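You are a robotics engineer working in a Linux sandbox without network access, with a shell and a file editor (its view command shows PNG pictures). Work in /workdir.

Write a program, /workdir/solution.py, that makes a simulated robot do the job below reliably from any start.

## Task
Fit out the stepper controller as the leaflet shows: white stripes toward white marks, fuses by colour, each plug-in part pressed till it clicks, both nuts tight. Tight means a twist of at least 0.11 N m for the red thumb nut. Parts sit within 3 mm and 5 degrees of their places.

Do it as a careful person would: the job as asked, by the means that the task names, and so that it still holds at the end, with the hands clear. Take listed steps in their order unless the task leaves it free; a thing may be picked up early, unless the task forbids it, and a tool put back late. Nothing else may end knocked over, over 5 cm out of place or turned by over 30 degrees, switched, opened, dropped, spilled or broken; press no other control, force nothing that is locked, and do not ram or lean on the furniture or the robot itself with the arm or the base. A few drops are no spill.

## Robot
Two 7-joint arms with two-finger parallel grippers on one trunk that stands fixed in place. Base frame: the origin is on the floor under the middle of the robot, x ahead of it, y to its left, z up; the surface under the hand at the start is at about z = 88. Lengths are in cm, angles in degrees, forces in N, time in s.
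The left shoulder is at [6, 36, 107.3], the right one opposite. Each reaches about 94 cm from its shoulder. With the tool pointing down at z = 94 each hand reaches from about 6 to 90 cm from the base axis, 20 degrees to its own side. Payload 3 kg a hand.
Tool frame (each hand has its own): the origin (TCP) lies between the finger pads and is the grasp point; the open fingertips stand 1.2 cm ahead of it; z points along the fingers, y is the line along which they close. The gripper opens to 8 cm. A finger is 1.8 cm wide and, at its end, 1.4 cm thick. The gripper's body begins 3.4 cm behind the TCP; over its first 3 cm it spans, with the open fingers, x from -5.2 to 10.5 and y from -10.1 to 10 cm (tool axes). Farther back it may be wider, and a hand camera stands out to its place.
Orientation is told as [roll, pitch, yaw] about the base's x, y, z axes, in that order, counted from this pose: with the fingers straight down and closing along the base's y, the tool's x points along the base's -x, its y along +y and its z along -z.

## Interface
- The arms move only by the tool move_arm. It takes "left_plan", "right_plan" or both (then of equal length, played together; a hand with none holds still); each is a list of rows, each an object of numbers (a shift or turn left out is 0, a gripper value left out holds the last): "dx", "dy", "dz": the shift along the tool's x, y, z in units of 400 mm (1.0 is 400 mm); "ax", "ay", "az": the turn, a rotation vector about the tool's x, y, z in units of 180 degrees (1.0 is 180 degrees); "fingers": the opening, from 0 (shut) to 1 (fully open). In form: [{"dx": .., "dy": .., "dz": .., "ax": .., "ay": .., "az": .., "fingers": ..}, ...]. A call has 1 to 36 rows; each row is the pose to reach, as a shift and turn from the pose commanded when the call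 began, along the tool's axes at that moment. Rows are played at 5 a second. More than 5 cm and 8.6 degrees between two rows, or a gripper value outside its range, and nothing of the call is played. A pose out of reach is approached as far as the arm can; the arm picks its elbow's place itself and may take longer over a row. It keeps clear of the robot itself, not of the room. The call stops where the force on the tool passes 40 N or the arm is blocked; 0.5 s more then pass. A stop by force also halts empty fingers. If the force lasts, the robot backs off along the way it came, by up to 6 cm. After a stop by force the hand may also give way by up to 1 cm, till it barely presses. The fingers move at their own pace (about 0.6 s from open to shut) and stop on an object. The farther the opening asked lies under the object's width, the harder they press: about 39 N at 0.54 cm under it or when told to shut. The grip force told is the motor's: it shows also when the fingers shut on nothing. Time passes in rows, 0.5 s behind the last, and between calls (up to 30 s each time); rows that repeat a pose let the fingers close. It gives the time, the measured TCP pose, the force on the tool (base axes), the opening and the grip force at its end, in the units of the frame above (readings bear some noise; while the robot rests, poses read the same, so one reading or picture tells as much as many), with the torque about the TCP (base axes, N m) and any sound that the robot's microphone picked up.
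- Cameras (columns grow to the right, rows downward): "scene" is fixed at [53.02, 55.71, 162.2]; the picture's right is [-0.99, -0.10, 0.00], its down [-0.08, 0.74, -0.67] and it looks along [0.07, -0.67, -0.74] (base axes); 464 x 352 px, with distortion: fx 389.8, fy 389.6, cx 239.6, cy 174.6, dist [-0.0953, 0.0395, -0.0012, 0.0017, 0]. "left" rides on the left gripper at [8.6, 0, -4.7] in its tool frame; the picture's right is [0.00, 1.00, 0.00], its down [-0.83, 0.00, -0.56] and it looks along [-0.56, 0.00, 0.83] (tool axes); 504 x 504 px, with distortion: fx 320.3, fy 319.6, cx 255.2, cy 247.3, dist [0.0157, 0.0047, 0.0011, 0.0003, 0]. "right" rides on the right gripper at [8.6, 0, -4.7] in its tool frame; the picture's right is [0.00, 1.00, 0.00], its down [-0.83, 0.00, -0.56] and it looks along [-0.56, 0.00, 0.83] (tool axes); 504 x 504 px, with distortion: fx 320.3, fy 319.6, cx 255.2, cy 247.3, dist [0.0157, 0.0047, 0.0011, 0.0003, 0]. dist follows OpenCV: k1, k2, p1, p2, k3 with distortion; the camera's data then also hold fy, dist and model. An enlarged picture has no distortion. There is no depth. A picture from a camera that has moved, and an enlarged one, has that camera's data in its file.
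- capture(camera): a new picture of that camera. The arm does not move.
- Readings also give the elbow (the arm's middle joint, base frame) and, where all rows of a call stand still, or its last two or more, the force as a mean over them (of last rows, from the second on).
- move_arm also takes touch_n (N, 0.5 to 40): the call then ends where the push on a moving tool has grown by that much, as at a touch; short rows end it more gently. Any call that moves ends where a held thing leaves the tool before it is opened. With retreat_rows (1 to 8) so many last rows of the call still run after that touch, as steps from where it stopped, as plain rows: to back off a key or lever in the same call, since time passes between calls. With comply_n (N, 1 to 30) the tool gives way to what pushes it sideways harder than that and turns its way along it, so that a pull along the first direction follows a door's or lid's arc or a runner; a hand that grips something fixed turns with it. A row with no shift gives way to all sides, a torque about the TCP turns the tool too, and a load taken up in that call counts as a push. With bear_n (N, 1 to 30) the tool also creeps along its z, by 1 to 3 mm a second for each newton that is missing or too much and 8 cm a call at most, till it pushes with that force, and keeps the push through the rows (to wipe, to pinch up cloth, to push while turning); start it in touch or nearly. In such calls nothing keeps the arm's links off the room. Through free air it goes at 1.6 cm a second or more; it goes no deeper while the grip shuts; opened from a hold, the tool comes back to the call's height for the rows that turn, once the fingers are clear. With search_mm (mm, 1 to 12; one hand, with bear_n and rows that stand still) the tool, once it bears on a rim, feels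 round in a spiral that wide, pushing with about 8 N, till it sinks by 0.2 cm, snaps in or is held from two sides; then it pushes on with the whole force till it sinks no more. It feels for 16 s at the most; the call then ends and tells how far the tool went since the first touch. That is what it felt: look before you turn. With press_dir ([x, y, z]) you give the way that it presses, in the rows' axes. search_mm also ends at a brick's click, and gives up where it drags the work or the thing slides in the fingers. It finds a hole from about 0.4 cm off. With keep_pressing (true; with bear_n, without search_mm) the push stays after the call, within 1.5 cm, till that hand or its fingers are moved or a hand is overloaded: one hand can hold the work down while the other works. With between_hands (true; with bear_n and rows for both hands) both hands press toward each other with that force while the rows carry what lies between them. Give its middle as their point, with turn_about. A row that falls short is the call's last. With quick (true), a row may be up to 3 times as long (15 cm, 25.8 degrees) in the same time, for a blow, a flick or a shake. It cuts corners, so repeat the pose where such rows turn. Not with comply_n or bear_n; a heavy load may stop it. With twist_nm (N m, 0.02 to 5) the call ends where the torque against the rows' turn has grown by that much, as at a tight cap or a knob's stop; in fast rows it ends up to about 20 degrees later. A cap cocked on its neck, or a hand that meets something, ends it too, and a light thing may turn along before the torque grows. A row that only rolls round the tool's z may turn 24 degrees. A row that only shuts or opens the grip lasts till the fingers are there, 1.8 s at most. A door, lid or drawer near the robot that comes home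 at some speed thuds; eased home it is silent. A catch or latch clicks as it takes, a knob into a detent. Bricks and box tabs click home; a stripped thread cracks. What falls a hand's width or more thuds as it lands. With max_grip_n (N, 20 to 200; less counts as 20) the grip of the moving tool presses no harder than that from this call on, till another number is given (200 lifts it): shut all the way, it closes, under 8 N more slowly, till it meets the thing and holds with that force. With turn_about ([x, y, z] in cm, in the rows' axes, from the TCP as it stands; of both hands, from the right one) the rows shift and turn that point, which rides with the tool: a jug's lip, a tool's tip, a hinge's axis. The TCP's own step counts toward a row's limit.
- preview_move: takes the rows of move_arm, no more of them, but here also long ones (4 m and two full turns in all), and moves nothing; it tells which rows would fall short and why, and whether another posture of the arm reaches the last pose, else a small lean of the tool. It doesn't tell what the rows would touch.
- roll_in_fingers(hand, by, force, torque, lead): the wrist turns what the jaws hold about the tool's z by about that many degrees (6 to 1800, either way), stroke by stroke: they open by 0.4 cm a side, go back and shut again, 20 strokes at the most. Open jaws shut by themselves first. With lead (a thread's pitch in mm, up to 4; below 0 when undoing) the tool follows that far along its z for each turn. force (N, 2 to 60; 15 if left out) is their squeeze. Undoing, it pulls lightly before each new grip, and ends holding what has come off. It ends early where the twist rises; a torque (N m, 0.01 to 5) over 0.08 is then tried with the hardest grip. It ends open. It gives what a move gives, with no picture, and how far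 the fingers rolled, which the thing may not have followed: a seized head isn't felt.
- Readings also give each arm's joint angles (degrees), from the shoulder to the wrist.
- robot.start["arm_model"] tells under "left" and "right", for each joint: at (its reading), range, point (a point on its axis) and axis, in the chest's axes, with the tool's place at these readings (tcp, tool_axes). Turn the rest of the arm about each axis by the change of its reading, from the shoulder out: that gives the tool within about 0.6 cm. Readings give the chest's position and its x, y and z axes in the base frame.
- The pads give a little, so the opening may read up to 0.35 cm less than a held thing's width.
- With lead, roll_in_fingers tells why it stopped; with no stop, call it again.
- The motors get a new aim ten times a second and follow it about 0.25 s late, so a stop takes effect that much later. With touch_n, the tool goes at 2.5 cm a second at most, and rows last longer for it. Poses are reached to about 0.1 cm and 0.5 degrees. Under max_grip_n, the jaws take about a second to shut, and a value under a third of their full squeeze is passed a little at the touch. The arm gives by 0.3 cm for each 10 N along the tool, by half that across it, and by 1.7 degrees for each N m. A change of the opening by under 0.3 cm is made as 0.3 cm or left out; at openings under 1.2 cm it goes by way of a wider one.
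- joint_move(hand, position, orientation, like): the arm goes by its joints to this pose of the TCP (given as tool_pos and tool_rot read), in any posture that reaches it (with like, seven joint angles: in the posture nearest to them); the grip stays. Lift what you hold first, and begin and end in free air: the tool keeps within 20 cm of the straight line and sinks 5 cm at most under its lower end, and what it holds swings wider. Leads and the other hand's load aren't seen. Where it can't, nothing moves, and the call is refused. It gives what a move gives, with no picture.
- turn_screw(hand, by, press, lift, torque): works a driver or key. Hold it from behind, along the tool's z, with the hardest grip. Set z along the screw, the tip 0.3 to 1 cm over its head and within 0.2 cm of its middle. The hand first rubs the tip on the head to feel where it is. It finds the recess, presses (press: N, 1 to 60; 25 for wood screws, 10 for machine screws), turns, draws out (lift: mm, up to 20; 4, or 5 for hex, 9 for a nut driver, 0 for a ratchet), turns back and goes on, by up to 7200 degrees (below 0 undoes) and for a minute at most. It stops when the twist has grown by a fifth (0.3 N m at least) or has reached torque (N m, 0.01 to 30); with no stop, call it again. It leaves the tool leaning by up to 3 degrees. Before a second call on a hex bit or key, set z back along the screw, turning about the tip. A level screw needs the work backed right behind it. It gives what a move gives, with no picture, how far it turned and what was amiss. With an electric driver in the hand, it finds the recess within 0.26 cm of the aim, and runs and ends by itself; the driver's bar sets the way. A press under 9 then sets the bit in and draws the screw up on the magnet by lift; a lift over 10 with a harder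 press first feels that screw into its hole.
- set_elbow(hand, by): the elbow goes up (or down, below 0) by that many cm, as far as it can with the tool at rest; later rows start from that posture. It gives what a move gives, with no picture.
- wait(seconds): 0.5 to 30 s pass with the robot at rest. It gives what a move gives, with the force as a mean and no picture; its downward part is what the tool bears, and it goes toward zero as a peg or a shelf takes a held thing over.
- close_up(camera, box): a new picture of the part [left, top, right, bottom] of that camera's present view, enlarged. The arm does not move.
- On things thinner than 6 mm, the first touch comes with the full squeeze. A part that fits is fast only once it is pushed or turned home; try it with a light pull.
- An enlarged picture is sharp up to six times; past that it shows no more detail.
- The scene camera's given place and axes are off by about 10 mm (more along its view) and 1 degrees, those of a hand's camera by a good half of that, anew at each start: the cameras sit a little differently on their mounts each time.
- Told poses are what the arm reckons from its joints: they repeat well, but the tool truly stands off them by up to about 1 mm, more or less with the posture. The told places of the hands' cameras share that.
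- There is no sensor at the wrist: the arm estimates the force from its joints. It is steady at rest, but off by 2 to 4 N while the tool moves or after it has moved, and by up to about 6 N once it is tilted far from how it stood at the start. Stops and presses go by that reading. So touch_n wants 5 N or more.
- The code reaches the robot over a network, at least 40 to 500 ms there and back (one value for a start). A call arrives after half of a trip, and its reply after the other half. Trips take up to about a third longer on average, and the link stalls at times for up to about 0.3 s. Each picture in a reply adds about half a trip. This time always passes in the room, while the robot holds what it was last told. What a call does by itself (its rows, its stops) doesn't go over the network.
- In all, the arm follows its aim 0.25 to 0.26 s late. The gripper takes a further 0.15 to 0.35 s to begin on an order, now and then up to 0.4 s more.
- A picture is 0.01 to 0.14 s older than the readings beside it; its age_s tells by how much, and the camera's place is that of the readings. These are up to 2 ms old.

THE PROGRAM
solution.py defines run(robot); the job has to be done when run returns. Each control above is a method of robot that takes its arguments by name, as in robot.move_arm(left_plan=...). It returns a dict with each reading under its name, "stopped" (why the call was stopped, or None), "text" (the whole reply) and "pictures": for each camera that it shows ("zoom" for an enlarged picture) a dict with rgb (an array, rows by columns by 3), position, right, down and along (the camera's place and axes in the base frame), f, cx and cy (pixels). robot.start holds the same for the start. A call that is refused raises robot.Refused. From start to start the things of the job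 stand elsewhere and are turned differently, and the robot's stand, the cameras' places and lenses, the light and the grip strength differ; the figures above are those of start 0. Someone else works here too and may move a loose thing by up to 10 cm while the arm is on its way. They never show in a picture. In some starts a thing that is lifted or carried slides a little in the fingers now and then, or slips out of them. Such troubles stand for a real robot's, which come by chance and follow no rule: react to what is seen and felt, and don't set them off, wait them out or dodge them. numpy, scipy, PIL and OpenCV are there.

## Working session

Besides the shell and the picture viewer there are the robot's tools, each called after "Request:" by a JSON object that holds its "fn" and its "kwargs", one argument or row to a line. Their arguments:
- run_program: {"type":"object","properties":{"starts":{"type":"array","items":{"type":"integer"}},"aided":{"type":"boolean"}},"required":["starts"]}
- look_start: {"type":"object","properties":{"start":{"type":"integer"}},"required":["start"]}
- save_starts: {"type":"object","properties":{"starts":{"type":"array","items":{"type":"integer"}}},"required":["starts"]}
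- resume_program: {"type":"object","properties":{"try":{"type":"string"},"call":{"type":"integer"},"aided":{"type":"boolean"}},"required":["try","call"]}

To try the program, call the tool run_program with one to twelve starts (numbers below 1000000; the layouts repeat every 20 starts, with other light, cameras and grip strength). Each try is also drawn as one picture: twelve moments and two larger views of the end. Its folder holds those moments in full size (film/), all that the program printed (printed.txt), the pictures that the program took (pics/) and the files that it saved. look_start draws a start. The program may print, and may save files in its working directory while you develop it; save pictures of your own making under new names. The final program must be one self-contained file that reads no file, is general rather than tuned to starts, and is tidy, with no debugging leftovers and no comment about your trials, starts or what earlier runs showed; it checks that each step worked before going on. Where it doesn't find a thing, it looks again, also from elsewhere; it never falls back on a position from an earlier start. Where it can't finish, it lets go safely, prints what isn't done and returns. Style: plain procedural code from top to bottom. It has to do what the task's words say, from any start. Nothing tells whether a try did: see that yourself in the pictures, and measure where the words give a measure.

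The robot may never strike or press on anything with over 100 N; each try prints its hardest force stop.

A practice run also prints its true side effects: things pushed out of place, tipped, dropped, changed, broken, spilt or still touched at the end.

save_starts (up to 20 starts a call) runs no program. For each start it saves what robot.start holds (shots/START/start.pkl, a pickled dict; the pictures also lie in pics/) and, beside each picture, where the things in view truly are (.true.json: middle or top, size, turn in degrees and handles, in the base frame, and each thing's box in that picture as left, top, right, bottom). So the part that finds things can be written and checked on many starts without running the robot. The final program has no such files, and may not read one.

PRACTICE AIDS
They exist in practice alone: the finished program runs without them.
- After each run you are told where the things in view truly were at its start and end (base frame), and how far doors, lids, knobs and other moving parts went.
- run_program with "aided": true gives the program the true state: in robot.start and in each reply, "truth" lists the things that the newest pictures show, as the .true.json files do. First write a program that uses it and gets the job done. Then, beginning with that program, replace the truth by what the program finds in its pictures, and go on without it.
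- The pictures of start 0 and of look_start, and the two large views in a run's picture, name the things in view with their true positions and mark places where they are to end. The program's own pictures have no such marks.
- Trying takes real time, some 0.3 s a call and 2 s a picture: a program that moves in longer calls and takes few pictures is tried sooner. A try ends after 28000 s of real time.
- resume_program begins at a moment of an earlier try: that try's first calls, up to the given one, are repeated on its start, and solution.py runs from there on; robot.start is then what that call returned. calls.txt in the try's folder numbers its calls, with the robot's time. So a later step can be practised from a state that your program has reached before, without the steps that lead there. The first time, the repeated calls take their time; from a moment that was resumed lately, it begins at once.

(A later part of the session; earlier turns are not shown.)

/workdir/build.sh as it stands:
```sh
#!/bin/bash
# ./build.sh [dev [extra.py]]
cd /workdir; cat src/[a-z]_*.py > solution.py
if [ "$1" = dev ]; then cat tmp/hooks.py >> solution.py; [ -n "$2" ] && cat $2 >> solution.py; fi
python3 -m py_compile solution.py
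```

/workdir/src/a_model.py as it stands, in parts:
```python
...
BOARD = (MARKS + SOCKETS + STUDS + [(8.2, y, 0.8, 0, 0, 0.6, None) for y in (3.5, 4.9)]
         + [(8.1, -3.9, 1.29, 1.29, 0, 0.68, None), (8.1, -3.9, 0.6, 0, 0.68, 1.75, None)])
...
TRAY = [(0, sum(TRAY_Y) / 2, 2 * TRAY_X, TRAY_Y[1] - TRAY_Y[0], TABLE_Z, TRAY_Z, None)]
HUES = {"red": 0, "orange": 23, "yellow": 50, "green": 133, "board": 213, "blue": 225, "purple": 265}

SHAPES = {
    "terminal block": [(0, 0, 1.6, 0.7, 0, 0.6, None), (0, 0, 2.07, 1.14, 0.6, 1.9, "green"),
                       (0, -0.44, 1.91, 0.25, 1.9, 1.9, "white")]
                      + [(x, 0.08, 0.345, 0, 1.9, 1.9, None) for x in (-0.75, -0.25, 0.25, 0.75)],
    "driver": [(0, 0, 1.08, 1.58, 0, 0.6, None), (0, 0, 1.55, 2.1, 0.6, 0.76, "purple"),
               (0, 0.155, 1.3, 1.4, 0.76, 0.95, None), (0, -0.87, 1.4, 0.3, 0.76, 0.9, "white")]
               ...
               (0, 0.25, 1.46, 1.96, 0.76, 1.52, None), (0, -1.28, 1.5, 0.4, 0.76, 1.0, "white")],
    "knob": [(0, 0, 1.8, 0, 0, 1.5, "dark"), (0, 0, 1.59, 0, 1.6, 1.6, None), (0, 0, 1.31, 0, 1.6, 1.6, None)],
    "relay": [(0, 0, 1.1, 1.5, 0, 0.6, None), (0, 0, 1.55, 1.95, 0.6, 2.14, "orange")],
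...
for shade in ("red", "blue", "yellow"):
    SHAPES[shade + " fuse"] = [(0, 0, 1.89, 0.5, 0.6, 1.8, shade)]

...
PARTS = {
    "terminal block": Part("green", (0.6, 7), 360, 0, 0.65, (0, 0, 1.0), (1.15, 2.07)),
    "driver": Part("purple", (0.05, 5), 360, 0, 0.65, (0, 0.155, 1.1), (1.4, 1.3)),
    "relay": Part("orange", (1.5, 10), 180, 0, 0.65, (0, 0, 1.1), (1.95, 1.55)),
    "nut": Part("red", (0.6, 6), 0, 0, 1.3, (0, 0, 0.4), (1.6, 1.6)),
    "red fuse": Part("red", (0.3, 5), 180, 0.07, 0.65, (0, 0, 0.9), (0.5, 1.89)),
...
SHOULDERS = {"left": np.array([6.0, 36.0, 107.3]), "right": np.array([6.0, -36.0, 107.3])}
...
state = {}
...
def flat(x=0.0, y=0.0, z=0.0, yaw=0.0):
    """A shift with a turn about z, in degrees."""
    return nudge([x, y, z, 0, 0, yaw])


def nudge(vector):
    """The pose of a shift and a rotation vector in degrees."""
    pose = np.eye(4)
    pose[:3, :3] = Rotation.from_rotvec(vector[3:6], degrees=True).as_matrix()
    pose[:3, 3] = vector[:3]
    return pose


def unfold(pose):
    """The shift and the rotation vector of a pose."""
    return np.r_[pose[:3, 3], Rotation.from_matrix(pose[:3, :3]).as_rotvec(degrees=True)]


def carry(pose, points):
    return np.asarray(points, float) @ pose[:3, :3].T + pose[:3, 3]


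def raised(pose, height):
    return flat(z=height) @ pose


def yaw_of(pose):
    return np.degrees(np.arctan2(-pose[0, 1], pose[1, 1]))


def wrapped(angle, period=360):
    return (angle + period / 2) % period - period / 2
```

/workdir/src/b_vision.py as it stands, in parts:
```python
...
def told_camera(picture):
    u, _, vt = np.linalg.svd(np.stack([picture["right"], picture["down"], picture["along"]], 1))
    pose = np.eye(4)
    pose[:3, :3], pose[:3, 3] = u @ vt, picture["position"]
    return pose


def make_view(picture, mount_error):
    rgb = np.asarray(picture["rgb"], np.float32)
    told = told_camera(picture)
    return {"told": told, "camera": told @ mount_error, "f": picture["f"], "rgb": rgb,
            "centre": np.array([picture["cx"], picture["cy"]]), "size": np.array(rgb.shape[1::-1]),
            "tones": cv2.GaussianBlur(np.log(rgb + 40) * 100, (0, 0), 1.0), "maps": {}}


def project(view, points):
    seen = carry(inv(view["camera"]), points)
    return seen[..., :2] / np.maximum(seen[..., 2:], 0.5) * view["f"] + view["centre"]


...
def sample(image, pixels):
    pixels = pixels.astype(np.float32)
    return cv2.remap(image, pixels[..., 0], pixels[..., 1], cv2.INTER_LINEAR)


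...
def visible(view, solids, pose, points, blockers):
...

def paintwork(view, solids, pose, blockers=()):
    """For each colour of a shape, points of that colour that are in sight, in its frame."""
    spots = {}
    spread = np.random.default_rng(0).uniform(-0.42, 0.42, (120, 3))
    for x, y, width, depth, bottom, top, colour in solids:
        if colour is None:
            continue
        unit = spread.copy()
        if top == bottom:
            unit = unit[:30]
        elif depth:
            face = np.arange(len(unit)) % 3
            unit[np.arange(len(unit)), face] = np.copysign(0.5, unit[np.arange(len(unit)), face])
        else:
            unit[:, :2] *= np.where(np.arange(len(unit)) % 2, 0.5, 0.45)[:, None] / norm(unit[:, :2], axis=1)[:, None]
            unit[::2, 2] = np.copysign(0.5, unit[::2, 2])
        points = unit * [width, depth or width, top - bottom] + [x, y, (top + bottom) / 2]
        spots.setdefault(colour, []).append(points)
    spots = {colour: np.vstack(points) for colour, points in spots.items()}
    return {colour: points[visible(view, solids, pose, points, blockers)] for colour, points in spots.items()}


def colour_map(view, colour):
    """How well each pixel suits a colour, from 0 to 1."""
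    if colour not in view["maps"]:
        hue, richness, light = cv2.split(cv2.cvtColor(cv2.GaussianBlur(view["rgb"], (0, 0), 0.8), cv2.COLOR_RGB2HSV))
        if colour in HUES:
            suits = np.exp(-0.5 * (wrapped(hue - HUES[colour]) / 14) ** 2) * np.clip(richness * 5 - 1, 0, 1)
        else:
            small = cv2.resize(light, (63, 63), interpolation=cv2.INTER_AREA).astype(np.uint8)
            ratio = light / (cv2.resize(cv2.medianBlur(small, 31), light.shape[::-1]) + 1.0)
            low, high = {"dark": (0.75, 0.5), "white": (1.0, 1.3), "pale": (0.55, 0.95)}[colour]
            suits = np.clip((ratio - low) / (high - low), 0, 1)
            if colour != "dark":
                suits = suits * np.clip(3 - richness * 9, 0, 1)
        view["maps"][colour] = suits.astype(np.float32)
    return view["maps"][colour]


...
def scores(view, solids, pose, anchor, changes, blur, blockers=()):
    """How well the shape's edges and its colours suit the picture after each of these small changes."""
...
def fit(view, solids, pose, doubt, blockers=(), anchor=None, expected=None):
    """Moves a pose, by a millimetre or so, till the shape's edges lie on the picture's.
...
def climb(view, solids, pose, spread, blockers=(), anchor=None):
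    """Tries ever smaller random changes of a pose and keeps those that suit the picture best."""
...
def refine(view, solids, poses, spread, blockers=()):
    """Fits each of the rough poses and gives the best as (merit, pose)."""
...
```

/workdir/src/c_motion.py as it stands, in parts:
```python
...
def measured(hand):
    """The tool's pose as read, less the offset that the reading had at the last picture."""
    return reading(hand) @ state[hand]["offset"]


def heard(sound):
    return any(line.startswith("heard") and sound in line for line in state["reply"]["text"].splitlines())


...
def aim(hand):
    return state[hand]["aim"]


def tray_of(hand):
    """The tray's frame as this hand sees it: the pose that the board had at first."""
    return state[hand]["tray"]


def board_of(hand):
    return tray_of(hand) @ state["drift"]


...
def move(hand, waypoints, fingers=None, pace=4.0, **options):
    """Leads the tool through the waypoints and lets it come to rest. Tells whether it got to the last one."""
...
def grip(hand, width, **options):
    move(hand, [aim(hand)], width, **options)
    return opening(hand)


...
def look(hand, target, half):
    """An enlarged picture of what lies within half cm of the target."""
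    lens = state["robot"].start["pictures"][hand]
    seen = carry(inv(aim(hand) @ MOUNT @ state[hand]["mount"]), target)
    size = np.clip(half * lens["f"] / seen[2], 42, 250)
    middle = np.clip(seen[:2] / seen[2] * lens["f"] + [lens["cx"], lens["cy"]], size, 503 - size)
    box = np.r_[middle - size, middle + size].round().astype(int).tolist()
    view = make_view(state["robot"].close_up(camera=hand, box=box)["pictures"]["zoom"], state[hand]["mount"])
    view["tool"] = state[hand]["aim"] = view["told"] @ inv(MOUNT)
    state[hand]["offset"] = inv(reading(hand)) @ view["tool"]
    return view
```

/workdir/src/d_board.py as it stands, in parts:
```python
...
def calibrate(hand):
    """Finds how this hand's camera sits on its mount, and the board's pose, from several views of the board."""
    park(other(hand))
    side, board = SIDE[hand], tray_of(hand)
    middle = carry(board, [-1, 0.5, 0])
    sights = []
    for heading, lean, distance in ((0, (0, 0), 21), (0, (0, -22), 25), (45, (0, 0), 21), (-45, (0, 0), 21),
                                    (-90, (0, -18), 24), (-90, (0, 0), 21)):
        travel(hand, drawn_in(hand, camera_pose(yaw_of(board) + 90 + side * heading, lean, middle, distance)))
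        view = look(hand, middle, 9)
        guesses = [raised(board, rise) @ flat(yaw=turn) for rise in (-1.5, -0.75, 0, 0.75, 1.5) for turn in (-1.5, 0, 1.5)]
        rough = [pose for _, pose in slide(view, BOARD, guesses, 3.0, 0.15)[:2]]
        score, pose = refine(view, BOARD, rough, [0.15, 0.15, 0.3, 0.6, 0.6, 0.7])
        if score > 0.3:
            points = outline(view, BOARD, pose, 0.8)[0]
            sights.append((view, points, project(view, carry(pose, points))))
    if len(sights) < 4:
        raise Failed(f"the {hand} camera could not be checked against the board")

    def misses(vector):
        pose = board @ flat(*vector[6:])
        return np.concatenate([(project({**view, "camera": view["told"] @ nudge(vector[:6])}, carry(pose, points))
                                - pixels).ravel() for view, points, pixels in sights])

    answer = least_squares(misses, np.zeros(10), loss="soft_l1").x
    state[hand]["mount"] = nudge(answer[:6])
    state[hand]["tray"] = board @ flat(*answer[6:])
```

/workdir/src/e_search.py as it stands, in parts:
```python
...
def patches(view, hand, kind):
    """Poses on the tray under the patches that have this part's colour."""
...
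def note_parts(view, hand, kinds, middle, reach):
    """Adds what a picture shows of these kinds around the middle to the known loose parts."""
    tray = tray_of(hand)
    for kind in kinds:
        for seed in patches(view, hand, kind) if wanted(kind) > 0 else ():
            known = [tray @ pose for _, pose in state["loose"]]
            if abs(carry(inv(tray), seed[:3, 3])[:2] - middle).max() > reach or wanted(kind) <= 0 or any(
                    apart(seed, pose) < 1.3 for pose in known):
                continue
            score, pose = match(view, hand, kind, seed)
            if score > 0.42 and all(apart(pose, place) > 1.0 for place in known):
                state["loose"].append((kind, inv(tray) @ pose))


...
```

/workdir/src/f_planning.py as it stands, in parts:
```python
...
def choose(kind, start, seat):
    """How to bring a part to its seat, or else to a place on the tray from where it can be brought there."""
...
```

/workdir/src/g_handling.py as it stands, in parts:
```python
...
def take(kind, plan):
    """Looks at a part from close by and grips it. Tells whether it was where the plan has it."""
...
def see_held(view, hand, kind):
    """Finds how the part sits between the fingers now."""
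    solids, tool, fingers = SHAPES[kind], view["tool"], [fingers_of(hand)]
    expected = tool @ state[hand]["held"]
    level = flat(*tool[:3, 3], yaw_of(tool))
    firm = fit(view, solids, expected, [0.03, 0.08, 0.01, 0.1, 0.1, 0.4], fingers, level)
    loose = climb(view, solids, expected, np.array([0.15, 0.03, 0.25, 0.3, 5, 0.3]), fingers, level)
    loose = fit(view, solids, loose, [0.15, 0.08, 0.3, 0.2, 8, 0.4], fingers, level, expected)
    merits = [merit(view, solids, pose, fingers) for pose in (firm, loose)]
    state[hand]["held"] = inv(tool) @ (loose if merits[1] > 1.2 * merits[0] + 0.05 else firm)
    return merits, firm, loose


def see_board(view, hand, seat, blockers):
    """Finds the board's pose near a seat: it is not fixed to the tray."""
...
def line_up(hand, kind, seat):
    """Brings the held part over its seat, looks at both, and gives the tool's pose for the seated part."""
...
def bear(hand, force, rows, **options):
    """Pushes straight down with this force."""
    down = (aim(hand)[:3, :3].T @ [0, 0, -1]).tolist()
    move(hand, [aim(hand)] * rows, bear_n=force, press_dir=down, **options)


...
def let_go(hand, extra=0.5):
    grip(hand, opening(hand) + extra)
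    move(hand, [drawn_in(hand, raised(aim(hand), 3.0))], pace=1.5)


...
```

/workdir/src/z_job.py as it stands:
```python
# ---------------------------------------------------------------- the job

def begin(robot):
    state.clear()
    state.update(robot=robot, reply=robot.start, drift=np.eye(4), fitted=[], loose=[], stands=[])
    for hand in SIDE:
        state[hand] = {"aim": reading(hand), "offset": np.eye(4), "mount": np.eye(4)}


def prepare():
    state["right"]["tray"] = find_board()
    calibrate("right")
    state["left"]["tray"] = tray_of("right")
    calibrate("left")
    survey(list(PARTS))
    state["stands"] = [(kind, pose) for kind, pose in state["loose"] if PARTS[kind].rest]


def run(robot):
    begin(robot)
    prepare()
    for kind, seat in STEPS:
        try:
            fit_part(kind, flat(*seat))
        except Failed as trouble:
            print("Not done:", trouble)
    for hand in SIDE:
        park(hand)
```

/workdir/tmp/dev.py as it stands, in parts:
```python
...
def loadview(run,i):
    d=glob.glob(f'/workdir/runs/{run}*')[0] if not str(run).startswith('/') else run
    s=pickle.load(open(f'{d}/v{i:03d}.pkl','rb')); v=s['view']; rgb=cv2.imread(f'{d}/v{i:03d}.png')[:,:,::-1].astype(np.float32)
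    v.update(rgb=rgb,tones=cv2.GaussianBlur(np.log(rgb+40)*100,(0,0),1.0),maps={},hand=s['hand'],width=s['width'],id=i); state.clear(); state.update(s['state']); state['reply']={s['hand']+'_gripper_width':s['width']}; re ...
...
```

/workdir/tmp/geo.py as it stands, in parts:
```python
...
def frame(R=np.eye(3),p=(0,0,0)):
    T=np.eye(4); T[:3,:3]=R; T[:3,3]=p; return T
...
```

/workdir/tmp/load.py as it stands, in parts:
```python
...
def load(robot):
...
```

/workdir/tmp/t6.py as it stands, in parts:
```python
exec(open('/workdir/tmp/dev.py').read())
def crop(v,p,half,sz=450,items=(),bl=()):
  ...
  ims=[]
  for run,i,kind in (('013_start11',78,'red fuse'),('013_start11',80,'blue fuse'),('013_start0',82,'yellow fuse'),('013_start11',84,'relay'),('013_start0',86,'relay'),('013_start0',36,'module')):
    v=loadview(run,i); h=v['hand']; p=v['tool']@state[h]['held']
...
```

View /workdir/tmp/m.png

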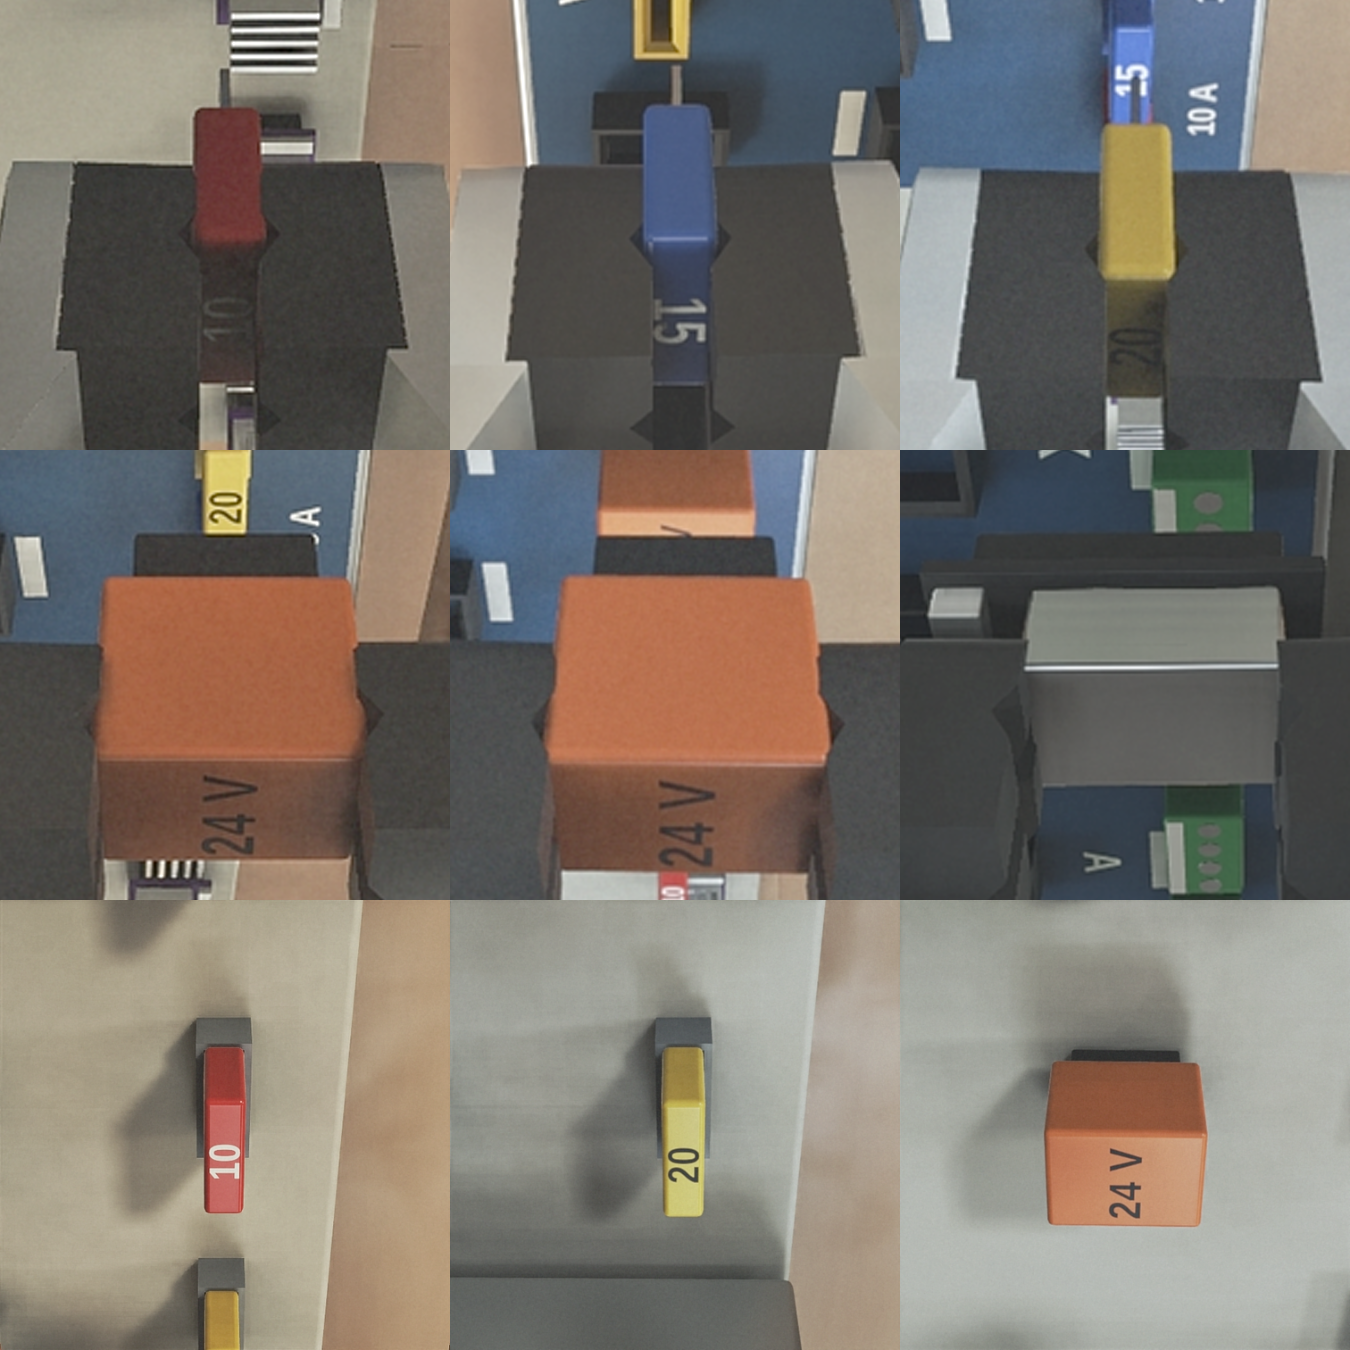

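```bash
cd /workdir && python3 - <<'E'
import re
p='src/b_vision.py'; s=open(p).read()
s=s.replace('''def make_view(picture, mount_error):
    rgb = np.asarray(picture["rgb"], np.float32)
    told = told_camera(picture)
    return {"told": told, "camera": told @ mount_error,''','''def make_view(picture, hand):
    rgb = (np.asarray(picture["rgb"]) * state[hand]["gains"]).astype(np.float32)
    told = told_camera(picture)
    return {"told": told, "camera": told @ state[hand]["mount"],''')
a=s.index('def paintwork'); b=s.index('def colour_map')
s=s[:a]+'''def paintwork(view, solids, pose, blockers=()):
    """For each colour of a shape, evenly spread points of that colour that are in sight, in its frame."""
    eye = carry(inv(pose), view["camera"][:3, 3])
    chance = np.random.default_rng(0)
    spots = {}
    for x, y, width, depth, bottom, top, colour in solids:
        if colour is None:
            continue
        middle, size = np.array([x, y, (top + bottom) / 2]), np.array([width, depth or width, top - bottom])
        sight = (eye - middle) / norm(eye - middle)
        areas = np.roll(size, 1) * np.roll(size, 2) * abs(sight)
        faces = np.repeat([0, 1, 2], np.round(areas * min(100, 240 / areas.sum())).astype(int))
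        points = chance.uniform(-0.5, 0.5, (len(faces), 3)) * np.maximum(size - 0.08, 0)
        points[np.arange(len(faces)), faces] = np.copysign(size / 2, sight)[faces]
        if not depth:
            points[:, :2] /= np.maximum(norm(points[:, :2], axis=1, keepdims=True) / (width / 2), 1)
        spots.setdefault(colour, []).append(points + middle)
    spots = {colour: np.vstack(points) for colour, points in spots.items()}
    return {colour: points[visible(view, solids, pose, points, blockers)] for colour, points in spots.items()}


'''+s[b:]
open(p,'w').write(s)
p='src/c_motion.py'; s=open(p).read()
s=s.replace('["pictures"]["zoom"], state[hand]["mount"])','["pictures"]["zoom"], hand)')
open(p,'w').write(s)
p='src/d_board.py'; s=open(p).read()
s=s.replace('''    sights = []
''','''    sights, whites = [], []
''').replace('''project(view, carry(pose, points))))
    if len''','''project(view, carry(pose, points))))
            whites.append(sample(view["rgb"], project(view, carry(pose, paintwork(view, BOARD, pose)["white"]))[None])[0])
    if len''').replace('''    state[hand]["mount"] = nudge(answer[:6])
''','''    white = np.median(np.vstack(whites), 0)
    state[hand]["gains"] = white.mean() / white
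    state[hand]["mount"] = nudge(answer[:6])
''')
open(p,'w').write(s)
p='src/z_job.py'; s=open(p).read()
s=s.replace('"mount": np.eye(4)}','"mount": np.eye(4), "gains": np.ones(3)}')
open(p,'w').write(s)
E
cat > tmp/t5.py <<'E'
exec(open('/workdir/tmp/dev.py').read())
def lv(run,i,g):
    v=loadview(run,i); v['rgb']=(v['rgb']*g).astype(np.float32); return v
for run,w in (('013_start11',np.array([176,173.5,159])),('013_start0',np.array([168,178,176.]))):
  g=w.mean()/w
  for i,ps in ((21,[(-22.62,0),(-27.22,-90)]),(23,[(-13.42,0),(-18.02,90)])):
    v=lv(run,i,g); t=tray_of(v['hand'])
    for x,yaw in ps:
        p=t@flat(x,-4.62,-3.76,yaw); m,p=refine(v,SHAPES['driver'],[p],[.05,.05,.02,0,0,1])
        pw=paintwork(v,SHAPES['driver'],p)
        c=sample(v['rgb'],project(v,carry(p,pw['purple']))[None])[0]
        hs=cv2.cvtColor(c[None],cv2.COLOR_RGB2HSV)[0]; hs=hs[hs[:,1]>np.median(hs[:,1])]
        print(run,i,x,round(m,2),len(c),np.median(hs,0),scores(v,SHAPES['driver'],p,p,np.zeros((1,6)),.035)[:,0],{k:sample(colour_map(v,k),project(v,carry(p,s))[None]).mean().round(2) for k,s in pw.items()})
    print([unfold(inv(t)@q)[:2] for q in patches(v,v['hand'],'driver')])
  for i in (17,19,21,23):
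    v=lv(run,i,g); t=tray_of(v['hand'])
    s=pickle.load(open(glob.glob(f'/workdir/runs/{run}/c4?.pkl')[0],'rb'))
    for k,p in s['loose']:
        if abs(project(v,(t@p)[:3,3])-252).max()<200:
            m,q=refine(v,SHAPES[k],[t@p],[.05,.05,.02,0,0,1]); pw=paintwork(v,SHAPES[k],q); col=PARTS[k].colour
            c=sample(v['rgb'],project(v,carry(q,pw[col]))[None])[0]
            print('   ',k,round(m,2),np.median(cv2.cvtColor(c[None],cv2.COLOR_RGB2HSV)[0],0))
E
python3 tmp/t5.py
```

```text
013_start11 21 -22.62 0.42 46 [269.953   0.309  52.638] [0.604 0.556] {'purple': np.float32(0.16), 'white': np.float32(0.95)}
013_start11 21 -27.22 0.47 50 [267.025   0.312  55.034] [0.651 0.591] {'purple': np.float32(0.29), 'white': np.float32(0.9)}
[array([-18.658,  -4.846]), array([-21.895,  -4.534]), array([-26.222,  -4.682])]
013_start11 23 -13.42 0.54 40 [267.691   0.361  56.4  ] [0.697 0.677] {'purple': np.float32(0.4), 'white': np.float32(0.96)}
013_start11 23 -18.02 0.55 44 [267.624   0.362  75.286] [0.746 0.634] {'purple': np.float32(0.36), 'white': np.float32(0.9)}
[array([-13.788,  -4.79 ]), array([-18.333,  -4.937])]
    relay 0.69 [ 17.612   0.701 189.122]
    relay 0.58 [ 17.545   0.68  190.089]
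    red fuse 0.69 [  1.476   0.725 171.052]
    yellow fuse 0.74 [ 50.581   0.6   198.733]
    nut 0.74 [ 3.093  0.627 82.94 ]
    nut 0.7 [ 4.029  0.63  81.891]
    blue fuse 0.63 [225.637   0.667 174.797]
    knob 0.57 [34.8   0.08 66.13]Traceback (most recent call last):
  File "/workdir/tmp/t5.py", line 21, in <module>
    c=sample(v['rgb'],project(v,carry(q,pw[col]))[None])[0]
                                        ~~^^^^^
KeyError: 'dark'
```

```bash
cd /workdir && python3 - <<'E'
p='src/b_vision.py'; s=open(p).read()
s=s.replace('''            suits = np.exp(-0.5 * (wrapped(hue - HUES[colour]) / 14) ** 2) * np.clip(richness * 5 - 1, 0, 1)
''','''            middle, least = HUES[colour]
            suits = np.exp(-0.5 * (wrapped(hue - middle) / 14) ** 2) * np.clip(richness / least - 1, 0, 1)
''')
open(p,'w').write(s)
p='src/a_model.py'; s=open(p).read()
s=s.replace('''HUES = {"red": 0, "orange": 23, "yellow": 50, "green": 133, "board": 213, "blue": 225, "purple": 265}
''','''
# Each colour's hue in degrees, and the least saturation that counts.
HUES = {"red": (1, 0.2), "orange": (20, 0.2), "yellow": (50, 0.2), "green": (133, 0.2), "board": (213, 0.2),
        "blue": (225, 0.2), "purple": (267, 0.11)}
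''')
s=s.replace('''(0, 0, 1.59, 0, 1.6, 1.6, None), (0, 0, 1.31''','''(0, 0, 1.59, 0, 1.5, 1.6, None), (0, 0, 1.31''')
s=s.replace('''[(0, 0, 1.89, 0.5, 0.6, 1.8, shade)]''','''[(0, 0, 1.89, 0.5, 0.6, 1.8, shade)]''')
open(p,'w').write(s)
E
sed -i 's/col=PARTS\[k\].colour/col=list(pw)[0]/' tmp/t5.py; python3 tmp/t5.py
```

```text
013_start11 21 -22.62 0.5 46 [269.557   0.309  53.713] [0.603 0.751] {'purple': np.float32(0.55), 'white': np.float32(0.95)}
013_start11 21 -27.22 0.58 49 [267.305   0.313  54.479] [0.65  0.843] {'purple': np.float32(0.79), 'white': np.float32(0.9)}
[array([-22.46 ,  -4.593]), array([-18.496,  -4.71 ]), array([-26.774,  -4.914])]
013_start11 23 -13.42 0.63 40 [267.834   0.363  55.059] [0.695 0.857] {'purple': np.float32(0.76), 'white': np.float32(0.96)}
013_start11 23 -18.02 0.62 44 [267.526   0.363  75.182] [0.746 0.759] {'purple': np.float32(0.61), 'white': np.float32(0.9)}
[array([-13.612,  -4.588]), array([-18.136,  -4.763])]
    relay 0.72 [ 17.612   0.701 189.122]
    relay 0.61 [ 17.545   0.68  190.089]
    red fuse 0.69 [  1.476   0.725 171.052]
    yellow fuse 0.74 [ 50.581   0.6   198.733]
    nut 0.75 [ 3.093  0.627 82.94 ]
    nut 0.7 [ 4.029  0.63  81.891]
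    blue fuse 0.63 [225.637   0.667 174.797]
    knob 0.76 [41.608  0.072 49.691]
    pillar 0.65 [ 40.135   0.049 187.347]
    terminal block 0.62 [132.963   0.309 114.632]
    terminal block 0.63 [132.44    0.327 121.312]
    pillar 0.57 [ 40.861   0.077 114.622]
    terminal block 0.66 [129.075   0.345  95.161]
    terminal block 0.66 [131.697   0.334 107.661]
013_start0 21 -22.62 0.51 44 [266.349   0.295  61.813] [0.596 0.788] {'purple': np.float32(0.69), 'white': np.float32(0.89)}
013_start0 21 -27.22 0.49 51 [267.628   0.325  67.984] [0.618 0.702] {'purple': np.float32(0.81), 'white': np.float32(0.6)}
[array([-22.533,  -4.678]), array([-18.522,  -4.714]), array([-26.818,  -4.913])]
013_start0 23 -13.42 0.64 41 [266.264   0.424  60.912] [0.699 0.878] {'purple': np.float32(0.79), 'white': np.float32(0.96)}
013_start0 23 -18.02 0.57 41 [267.936   0.383  86.182] [0.697 0.732] {'purple': np.float32(0.7), 'white': np.float32(0.76)}
[array([-13.674,  -4.626]), array([-18.136,  -4.742])]
    relay 0.59 [ 18.463   0.669 188.828]
    relay 0.77 [ 18.177   0.697 187.497]
    red fuse 0.69 [  1.09    0.717 170.051]
    yellow fuse 0.75 [ 49.885   0.581 198.014]
    nut 0.74 [ 2.054  0.649 79.503]
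    nut 0.78 [ 3.31   0.641 78.371]
    blue fuse 0.62 [225.587   0.692 175.772]
    knob 0.69 [43.061  0.048 47.29 ]
    pillar 0.68 [ 30.799   0.033 174.794]
    terminal block 0.62 [130.894   0.275 137.891]
    terminal block 0.63 [130.99    0.321 143.965]
    terminal block 0.63 [129.49    0.322  91.96 ]
    terminal block 0.64 [130.373   0.33  117.216]
```

```bash
cd /workdir && sed -i 's/"green": (133, 0.2)/"green": (131, 0.14)/' src/a_model.py && sed -i 's/score > 0.42/score > 0.36/' src/e_search.py && python3 - <<'E'
p='/workdir/src/g_handling.py'; s=open(p).read()
s=s.replace('''    firm = fit(view, solids, expected, [0.03, 0.08, 0.01, 0.1, 0.1, 0.4], fingers, level)
    loose = climb(view, solids, expected, np.array([0.15, 0.03, 0.25, 0.3, 5, 0.3]), fingers, level)
    loose = fit(view, solids, loose, [0.15, 0.08, 0.3, 0.2, 8, 0.4], fingers, level, expected)
''','''    firm = climb(view, solids, expected, np.array([0.02, 0.07, 0.02, 0, 0, 0]), fingers, level)
    firm = fit(view, solids, firm, [0.03, 0.1, 0.02, 0.1, 0.1, 0.4], fingers, level, expected)
    loose = climb(view, solids, firm, np.array([0.12, 0.02, 0.25, 0.3, 4, 0.3]), fingers, level)
    loose = fit(view, solids, loose, [0.1, 0.1, 0.3, 0.2, 4, 0.4], fingers, level, expected)
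''')
open(p,'w').write(s)
E
cat > tmp/x1.py <<'E'

def _bear(hand,force,poses,tilt=0,**o):
    t=SHOULDERS[hand][:2]-aim(hand)[:2,3]; d=np.r_[tilt*t/norm(t),-1]; d/=norm(d)
    move(hand,poses,bear_n=force,press_dir=(aim(hand)[:3,:3].T@d).tolist(),**o)
def run(robot):
    global call
    begin(robot); prepare()
    loud=call
    def quiet(control,**k):
        state['reply']=getattr(robot,control)(**k); _C[0]+=1; return state['reply']
    for kind,seat in (('red fuse',flat(-7.4,-3.9,.1)),('module',flat(-8,3.9,.1)),('driver',flat(1.7,.3,.1)),('yellow fuse',flat(-1.4,-3.9,.1))):
      try:
        k=[k for k,(n,_) in enumerate(state['loose']) if n==kind][0]; pose=state['loose'].pop(k)[1]
        plan=choose(kind,pose,state['drift']@seat); hand=plan.hand
        if not take(kind,plan): continue
        end=seat@flat(yaw=round(yaw_of(inv(state['drift']@seat)@plan.end)))
        goal=line_up(hand,kind,end); B=board_of(hand)
        def at(dx,dy,h): return flat(*(B[:3,:3]@[dx,dy,h]))@goal
        def rel(): return B[:3,:3].T@(measured(hand)[:3,3]-goal[:3,3])
        def F(): return B[:3,:3].T@state['reply'][hand+'_contact_force']
        call=quiet
        move(hand,[at(0,0,1.0)],pace=2.5); look(hand,carry(B@seat,[0,0,1]),2.5); print()
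        for ax in (0,1):
            out=[]
            for d in (-.24,-.16,-.08,0,.08,.16,.24):
                o=[d*(ax==0),d*(ax==1)]
                move(hand,[raised(aim(hand),0.9-rel()[2])]); move(hand,[at(*o,.8)]); _bear(hand,4,[aim(hand)]*7)
                out.append(f'{d}:{rel()[ax]:.2f}/{rel()[2]:.2f}')
            print('  probe',kind,'xy'[ax],*out)
        for o in ((.14,.1),(-.14,-.1)):
            move(hand,[raised(aim(hand),0.9-rel()[2])]); move(hand,[at(*o,.8)]); _bear(hand,4,[aim(hand)]*5); a=rel()
            c=aim(hand); ring=[flat(r*np.cos(t),r*np.sin(t))@c for r,t in zip([.08,.14,.17,.17,.17,.17,.17,.17,.17,.17,.08,0,0],np.arange(13)*np.pi/4)]
            _bear(hand,4,ring); print('  dither',o,a,'->',rel(),F())
        for f in (10,15,20,25,30):
            _bear(hand,f,[aim(hand)]*6,0.17*(f>10)); print('  press',f,rel(),F(),heard('snap'))
            if heard('snap'): break
        call=loud
        if not heard('snap'): bear(hand,30,3,search_mm=3)
        print('  after',rel(),F()); _bear(hand,3,[aim(hand)]*4); print('  eased',rel(),F())
        v=look(hand,carry(B@seat,[0,0,1]),5); see_board(v,hand,seat,[(B@seat,SHAPES[kind])])
        let_go(hand); state['fitted'].append((kind,seat))
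      except Failed as e: call=loud; print('FAILED',e); grip(hand,5)
E
./build.sh dev tmp/x1.py
```

```text
(no output)
```

Request:
{"fn": "run_program", "kwargs": {
  "starts": [2,3]
}}

```text
start 2: the program ran to its end; ended at 599 s after 311 calls; force stops 0; side effects: controller fuse0 on the floor; picture: runs/014_start2/film.png
truly, at the start (base frame, cm): controller base middle [62.4, 2.0, 94.6], turned -86.0 degrees; white pillar middle [65.8, 24.9, 91.9], turned -86.0 degrees; white pillar middle [68.7, -20.2, 91.9], turned -86.0 degrees; fan bridge middle [73.4, 2.7, 91.9], turned -86.0 degrees; purple motor driver middle [56.8, 15.1, 91.4], turned -86.0 degrees; green terminal block middle [61.4, 15.4, 91.4], turned -86.0 degrees; purple motor driver middle [56.5, 19.7, 91.4], turned 4.0 degrees; green terminal block middle [61.1, 20.0, 91.4], turned -86.0 degrees; purple motor driver middle [56.2, 24.3, 91.4], turned -86.0 degrees; green terminal block middle [60.8, 24.6, 91.4], turned 4.0 degrees; purple motor driver middle [55.9, 28.9, 91.4], turned -176.0 degrees; green terminal block middle [60.5, 29.2, 91.4], turned -86.0 degrees; red fuse middle [58.8, -16.2, 91.4], turned -86.0 degrees; blue fuse middle [59.1, -20.8, 91.4], turned -86.0 degrees; yellow fuse middle [58.5, -11.6, 91.4], turned -86.0 degrees; orange relay middle [63.1, -11.3, 91.5], turned -86.0 degrees
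truly, at the end (base frame, cm): controller base middle [62.9, 1.8, 94.6], turned -89.0 degrees; white pillar middle [65.9, 24.9, 91.9], turned -86.0 degrees; white pillar middle [68.8, -20.2, 91.9], turned -86.0 degrees; fan bridge middle [73.4, 2.7, 91.9], turned -86.0 degrees; purple motor driver middle [56.8, 15.1, 91.4], turned -86.0 degrees; green terminal block middle [61.4, 15.4, 91.4], turned -86.0 degrees; purple motor driver middle [56.5, 19.7, 91.4], turned 4.0 degrees; green terminal block middle [61.1, 20.0, 91.4], turned -86.0 degrees; purple motor driver middle [63.1, 0.1, 95.3], turned -89.0 degrees; green terminal block middle [60.8, 24.6, 91.4], turned 4.0 degrees; purple motor driver middle [55.9, 28.9, 91.4], turned -176.0 degrees; green terminal block middle [60.5, 29.2, 91.4], turned -86.0 degrees; blue fuse middle [59.1, -20.8, 91.4], turned -86.0 degrees; yellow fuse middle [58.8, 3.2, 95.3], turned -88.0 degrees; orange relay middle [63.1, -11.3, 91.5], turned -86.0 degrees; orange relay middle [63.4, -15.9, 91.5], turned -86.0 degrees
8  0.34] [-0.38  0.61 24.4 ] False
  press 30 [-0.07  0.06  0.16] [ 0.96  2.27 28.1 ] True
  after [-0.07  0.06  0.16] [ 0.96  2.27 28.1 ]
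    c177 move l bear_n=3 [-8.    4.77  2.62] F [6.4, -4.5, 2.4] Tz 0.04 w 1.88 | 
  eased [-0.13 -0.01  0.17] [4.68 6.27 2.4 ]
[v031] board 0.56 (0.02,0.33,0.01|0.0,-0.1,-2.2)
  plan left hold (0.00,0.15,2.30|0.0,0.0,0.0) from (-22.64,-4.71,-3.75|-0.0,-0.0,0.2) to (1.73,0.56,0.10|0.0,0.0,-2.2)
[v032] m driver 0.77 (-22.73,-4.66,-3.65|0.0,-0.0,0.6)
[v033] held 0.64 (-0.17,0.02,-0.06|0.0,0.1,-0.0) 0.72 (0.10,0.01,-0.34|0.0,-0.1,-0.0)  board 0.66 (0.04,0.33,0.01|0.0,-0.1,-2.2)
[v034] 
  probe driver x -0.24:-0.23/0.41 -0.16:-0.16/0.77 -0.08:-0.17/0.78 0:-0.16/0.79 0.08:-0.14/0.80 0.16:0.62/0.86 0.24:0.33/0.86
  probe driver y -0.24:-0.15/0.78 -0.16:-0.14/0.78 -0.08:-0.15/0.79 0:-0.02/0.36 0.08:0.00/0.71 0.16:0.03/0.72 0.24:0.47/0.82
  dither (0.14, 0.1) [0.13 0.18 0.82] -> [0.06 0.04 0.36] [-3.21 -0.52  3.9 ]
  dither (-0.14, -0.1) [ 0.   -0.03  0.32] -> [0.   0.   0.32] [2.63 1.24 3.  ]
  press 10 [ 0.   -0.02  0.3 ] [1.2  0.07 9.8 ] False
  press 15 [-0.03 -0.06  0.23] [-0.85 -2.08 16.  ] True
  after [-0.03 -0.06  0.23] [-0.85 -2.08 16.  ]
    c242 move l bear_n=3 [1.89 0.63 2.71] F [2.0, -2.4, 1.8] Tz -0.07 w 1.25 | 
  eased [-0.03 -0.06  0.23] [2.45 1.94 1.8 ]
[v035] board 0.70 (0.27,0.29,-0.01|0.0,-0.0,-2.2)
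  plan left hold (0.00,0.00,2.10|0.0,0.0,0.0) from (13.40,-4.68,-3.70|-0.0,0.0,-0.0) to (-1.28,-3.56,0.10|0.0,0.0,-2.2)
[v036] m yellow fuse 0.87 (13.45,-4.66,-3.76|-0.0,0.0,0.0)
[v037] held 0.66 (0.02,-0.00,0.00|0.0,-0.0,-0.0) 0.75 (-0.04,0.00,0.09|-0.0,2.2,0.0)  board 0.63 (0.25,0.29,0.02|0.0,-0.1,-2.2)
[v038] 
  probe yellow fuse x -0.24:-0.27/0.62 -0.16:-0.16/0.60 -0.08:-0.05/0.51 0:-0.04/0.49 0.08:0.04/0.43 0.16:0.11/0.48 0.24:0.21/0.58
  probe yellow fuse y -0.24:-0.07/0.53 -0.16:-0.08/0.52 -0.08:-0.09/0.51 0:-0.10/0.51 0.08:-0.08/0.57 0.16:0.04/0.48 0.24:0.09/0.54
  dither (0.14, 0.1) [0.1  0.18 0.54] -> [0.08 0.28 0.53] [ 2.03 -3.05  2.4 ]
  dither (-0.14, -0.1) [-0.2   0.1   0.61] -> [-0.12  0.19  0.53] [1.1  4.28 5.3 ]
  press 10 [-0.1   0.19  0.51] [0.27 3.09 9.2 ] False
  press 15 [-0.08  0.18  0.48] [ 1.82  5.16 14.  ] False
  press 20 [-0.05  0.17  0.01] [ 2.94  5.83 18.1 ] True
  after [-0.05  0.17  0.01] [ 2.94  5.83 18.1 ]
    c308 move l bear_n=3 [-1.4  -3.43  2.23] F [6.9, -4.7, 3.4] Tz 0.04 w 0.43 | 
  eased [-0.09  0.12  0.02] [4.86 6.79 3.4 ]
[v039] board 0.72 (0.22,0.43,0.03|0.0,-0.1,-2.9)

start 3: the program ran to its end; ended at 593 s after 315 calls; force stops 0; side effects: none; picture: runs/014_start3/film.png
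truly, at the start (base frame, cm): controller base middle [62.7, 5.2, 94.6], turned -88.0 degrees; white pillar middle [66.7, 28.0, 91.9], turned -88.0 degrees; white pillar middle [68.4, -17.2, 91.9], turned -88.0 degrees; fan bridge middle [73.7, 5.7, 91.9], turned -88.0 degrees; purple motor driver middle [57.4, 18.5, 91.4], turned -88.0 degrees; green terminal block middle [62.0, 18.6, 91.4], turned -88.0 degrees; purple motor driver middle [57.2, 23.1, 91.4], turned 2.0 degrees; green terminal block middle [61.8, 23.2, 91.4], turned -88.0 degrees; purple motor driver middle [57.0, 27.7, 91.4], turned -88.0 degrees; green terminal block middle [61.6, 27.8, 91.4], turned 2.0 degrees; purple motor driver middle [56.9, 32.3, 91.4], turned -178.0 degrees; green terminal block middle [61.5, 32.4, 91.4], turned -88.0 degrees; red fuse middle [58.5, -12.9, 91.4], turned -88.0 degrees; blue fuse middle [58.7, -17.5, 91.4], turned -88.0 degrees; yellow fuse middle [58.4, -8.3, 91.4], turned -88.0 degrees; orange relay middle [63.0, -8.2, 91.5], turned -88.0 degrees
truly, at the end (base frame, cm): controller base middle [62.8, 5.1, 94.6], turned -88.0 degrees; white pillar middle [66.7, 28.0, 91.9], turned -88.0 degrees; white pillar middle [68.4, -17.2, 91.9], turned -88.0 degrees; fan bridge middle [73.7, 5.7, 91.9], turned -88.0 degrees; purple motor driver middle [57.4, 18.5, 91.4], turned -88.0 degrees; green terminal block middle [62.0, 18.6, 91.4], turned -88.0 degrees; purple motor driver middle [57.2, 23.0, 91.4], turned 2.0 degrees; green terminal block middle [61.8, 23.2, 91.4], turned -88.0 degrees; purple motor driver middle [63.1, 3.4, 95.3], turned -88.0 degrees; green terminal block middle [61.6, 27.8, 91.4], turned 2.0 degrees; purple motor driver middle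 [56.9, 32.2, 91.4], turned -178.0 degrees; green terminal block middle [61.5, 32.4, 91.4], turned -88.0 degrees; red fuse middle [58.6, 12.4, 95.3], turned -88.0 degrees; blue fuse middle [58.7, -17.5, 91.4], turned -88.0 degrees; yellow fuse middle [58.7, 6.4, 95.3], turned -89.0 degrees; orange relay middle [63.0, -8.2, 91.5], turned -88.0 degrees
,0.5)
[v033] held 0.86 (0.01,0.02,-0.07|0.0,-0.0,0.0) 0.86 (0.09,0.01,-0.12|0.0,0.1,-0.0)  board 0.71 (0.08,0.05,0.04|-0.0,0.1,-0.5)
[v034] 
  probe driver x -0.24:-0.24/0.65 -0.16:-0.08/0.51 -0.08:-0.11/0.53 0:0.00/0.15 0.08:0.07/0.55 0.16:0.11/0.59 0.24:0.15/0.60
  probe driver y -0.24:-0.24/0.61 -0.16:-0.18/0.63 -0.08:0.01/0.17 0:-0.05/0.51 0.08:0.05/0.49 0.16:0.12/0.58 0.24:0.29/0.64
  dither (0.14, 0.1) [0.12 0.1  0.57] -> [0.03 0.06 0.15] [-2.57 -2.43  4.5 ]
  dither (-0.14, -0.1) [-0.02 -0.02  0.48] -> [-0.01  0.01  0.14] [-0.32 -0.69  5.3 ]
  press 10 [-0.01  0.05  0.13] [ 0.67 -1.22 10.2 ] False
  press 15 [0.03 0.04 0.13] [-0.14 -1.4  15.3 ] False
  press 20 [0.02 0.03 0.12] [ 0.46 -1.31 20.3 ] False
  press 25 [ 0.   -0.    0.02] [-0.37  1.01 25.4 ] True
  after [ 0.   -0.    0.02] [-0.37  1.01 25.4 ]
    c243 move l bear_n=3 [1.77 0.48 2.52] F [7.6, -4.3, 2.0] Tz -0.06 w 1.3 | 
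  eased [0.   0.01 0.02] [4.5  7.48 2.  ]
[v035] board 0.75 (0.10,0.02,0.06|-0.0,0.1,-0.6)
  plan left hold (0.00,0.00,2.10|0.0,0.0,0.0) from (13.39,-4.70,-3.73|0.0,0.0,-0.3) to (-1.34,-3.86,0.10|0.0,0.0,-0.6)
[v036] m yellow fuse 0.83 (13.51,-4.66,-3.79|0.0,0.0,0.5)
[v037] held 0.57 (0.02,0.00,0.04|-0.0,-0.0,-0.0) 0.62 (-0.11,0.01,0.15|-0.0,1.9,-0.0)  board 0.63 (0.08,0.00,0.04|0.0,0.1,-0.6)
[v038] 
  probe yellow fuse x -0.24:-0.24/0.55 -0.16:-0.21/0.55 -0.08:-0.02/0.52 0:-0.02/0.51 0.08:0.11/0.46 0.16:0.15/0.47 0.24:0.26/0.52
  probe yellow fuse y -0.24:-0.13/0.48 -0.16:-0.26/0.55 -0.08:-0.05/0.47 0:-0.03/0.50 0.08:-0.04/0.47 0.16:0.26/0.54 0.24:0.22/0.54
  dither (0.14, 0.1) [0.16 0.08 0.43] -> [0.18 0.08 0.4 ] [ 2.88 -0.77  3.5 ]
  dither (-0.14, -0.1) [-0.19 -0.05  0.55] -> [-0.22 -0.02  0.55] [-1.62 -0.76  2.9 ]
  press 10 [-0.21 -0.02  0.55] [-2.75 -2.13  8.6 ] False
  press 15 [-0.21 -0.03  0.55] [-2.18 -3.15 15.9 ] False
  press 20 [-0.21 -0.03  0.55] [-2.91 -4.33 20.  ] False
  press 25 [-0.2  -0.03  0.54] [-4.61 -4.28 26.9 ] False
  press 30 [-0.2  -0.03  0.54] [-3.31 -4.12 30.3 ] False
    c311 move l bear_n=30 search_mm=3 [-1.23 -3.79  2.19] F [-4.4, -0.7, 0.2] Tz -0.17 w 0.42 | stopped in row 3 (left hand): it sank and bears again, or is held from two sides the left tool went since the first touch: [0.13, -0.32, -0.58] heard: snap
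  after [ 0.14  0.1  -0.02] [ 0.59 -4.42  0.2 ]
    c312 move l bear_n=3 [-1.23 -3.8   2.19] F [-5.4, -0.5, 2.1] Tz -0.16 w 0.42 | 
  eased [ 0.14  0.09 -0.02] [ 0.36 -5.41  2.1 ]
[v039] board 0.72 (0.11,0.16,0.05|-0.0,0.1,-0.2)
```

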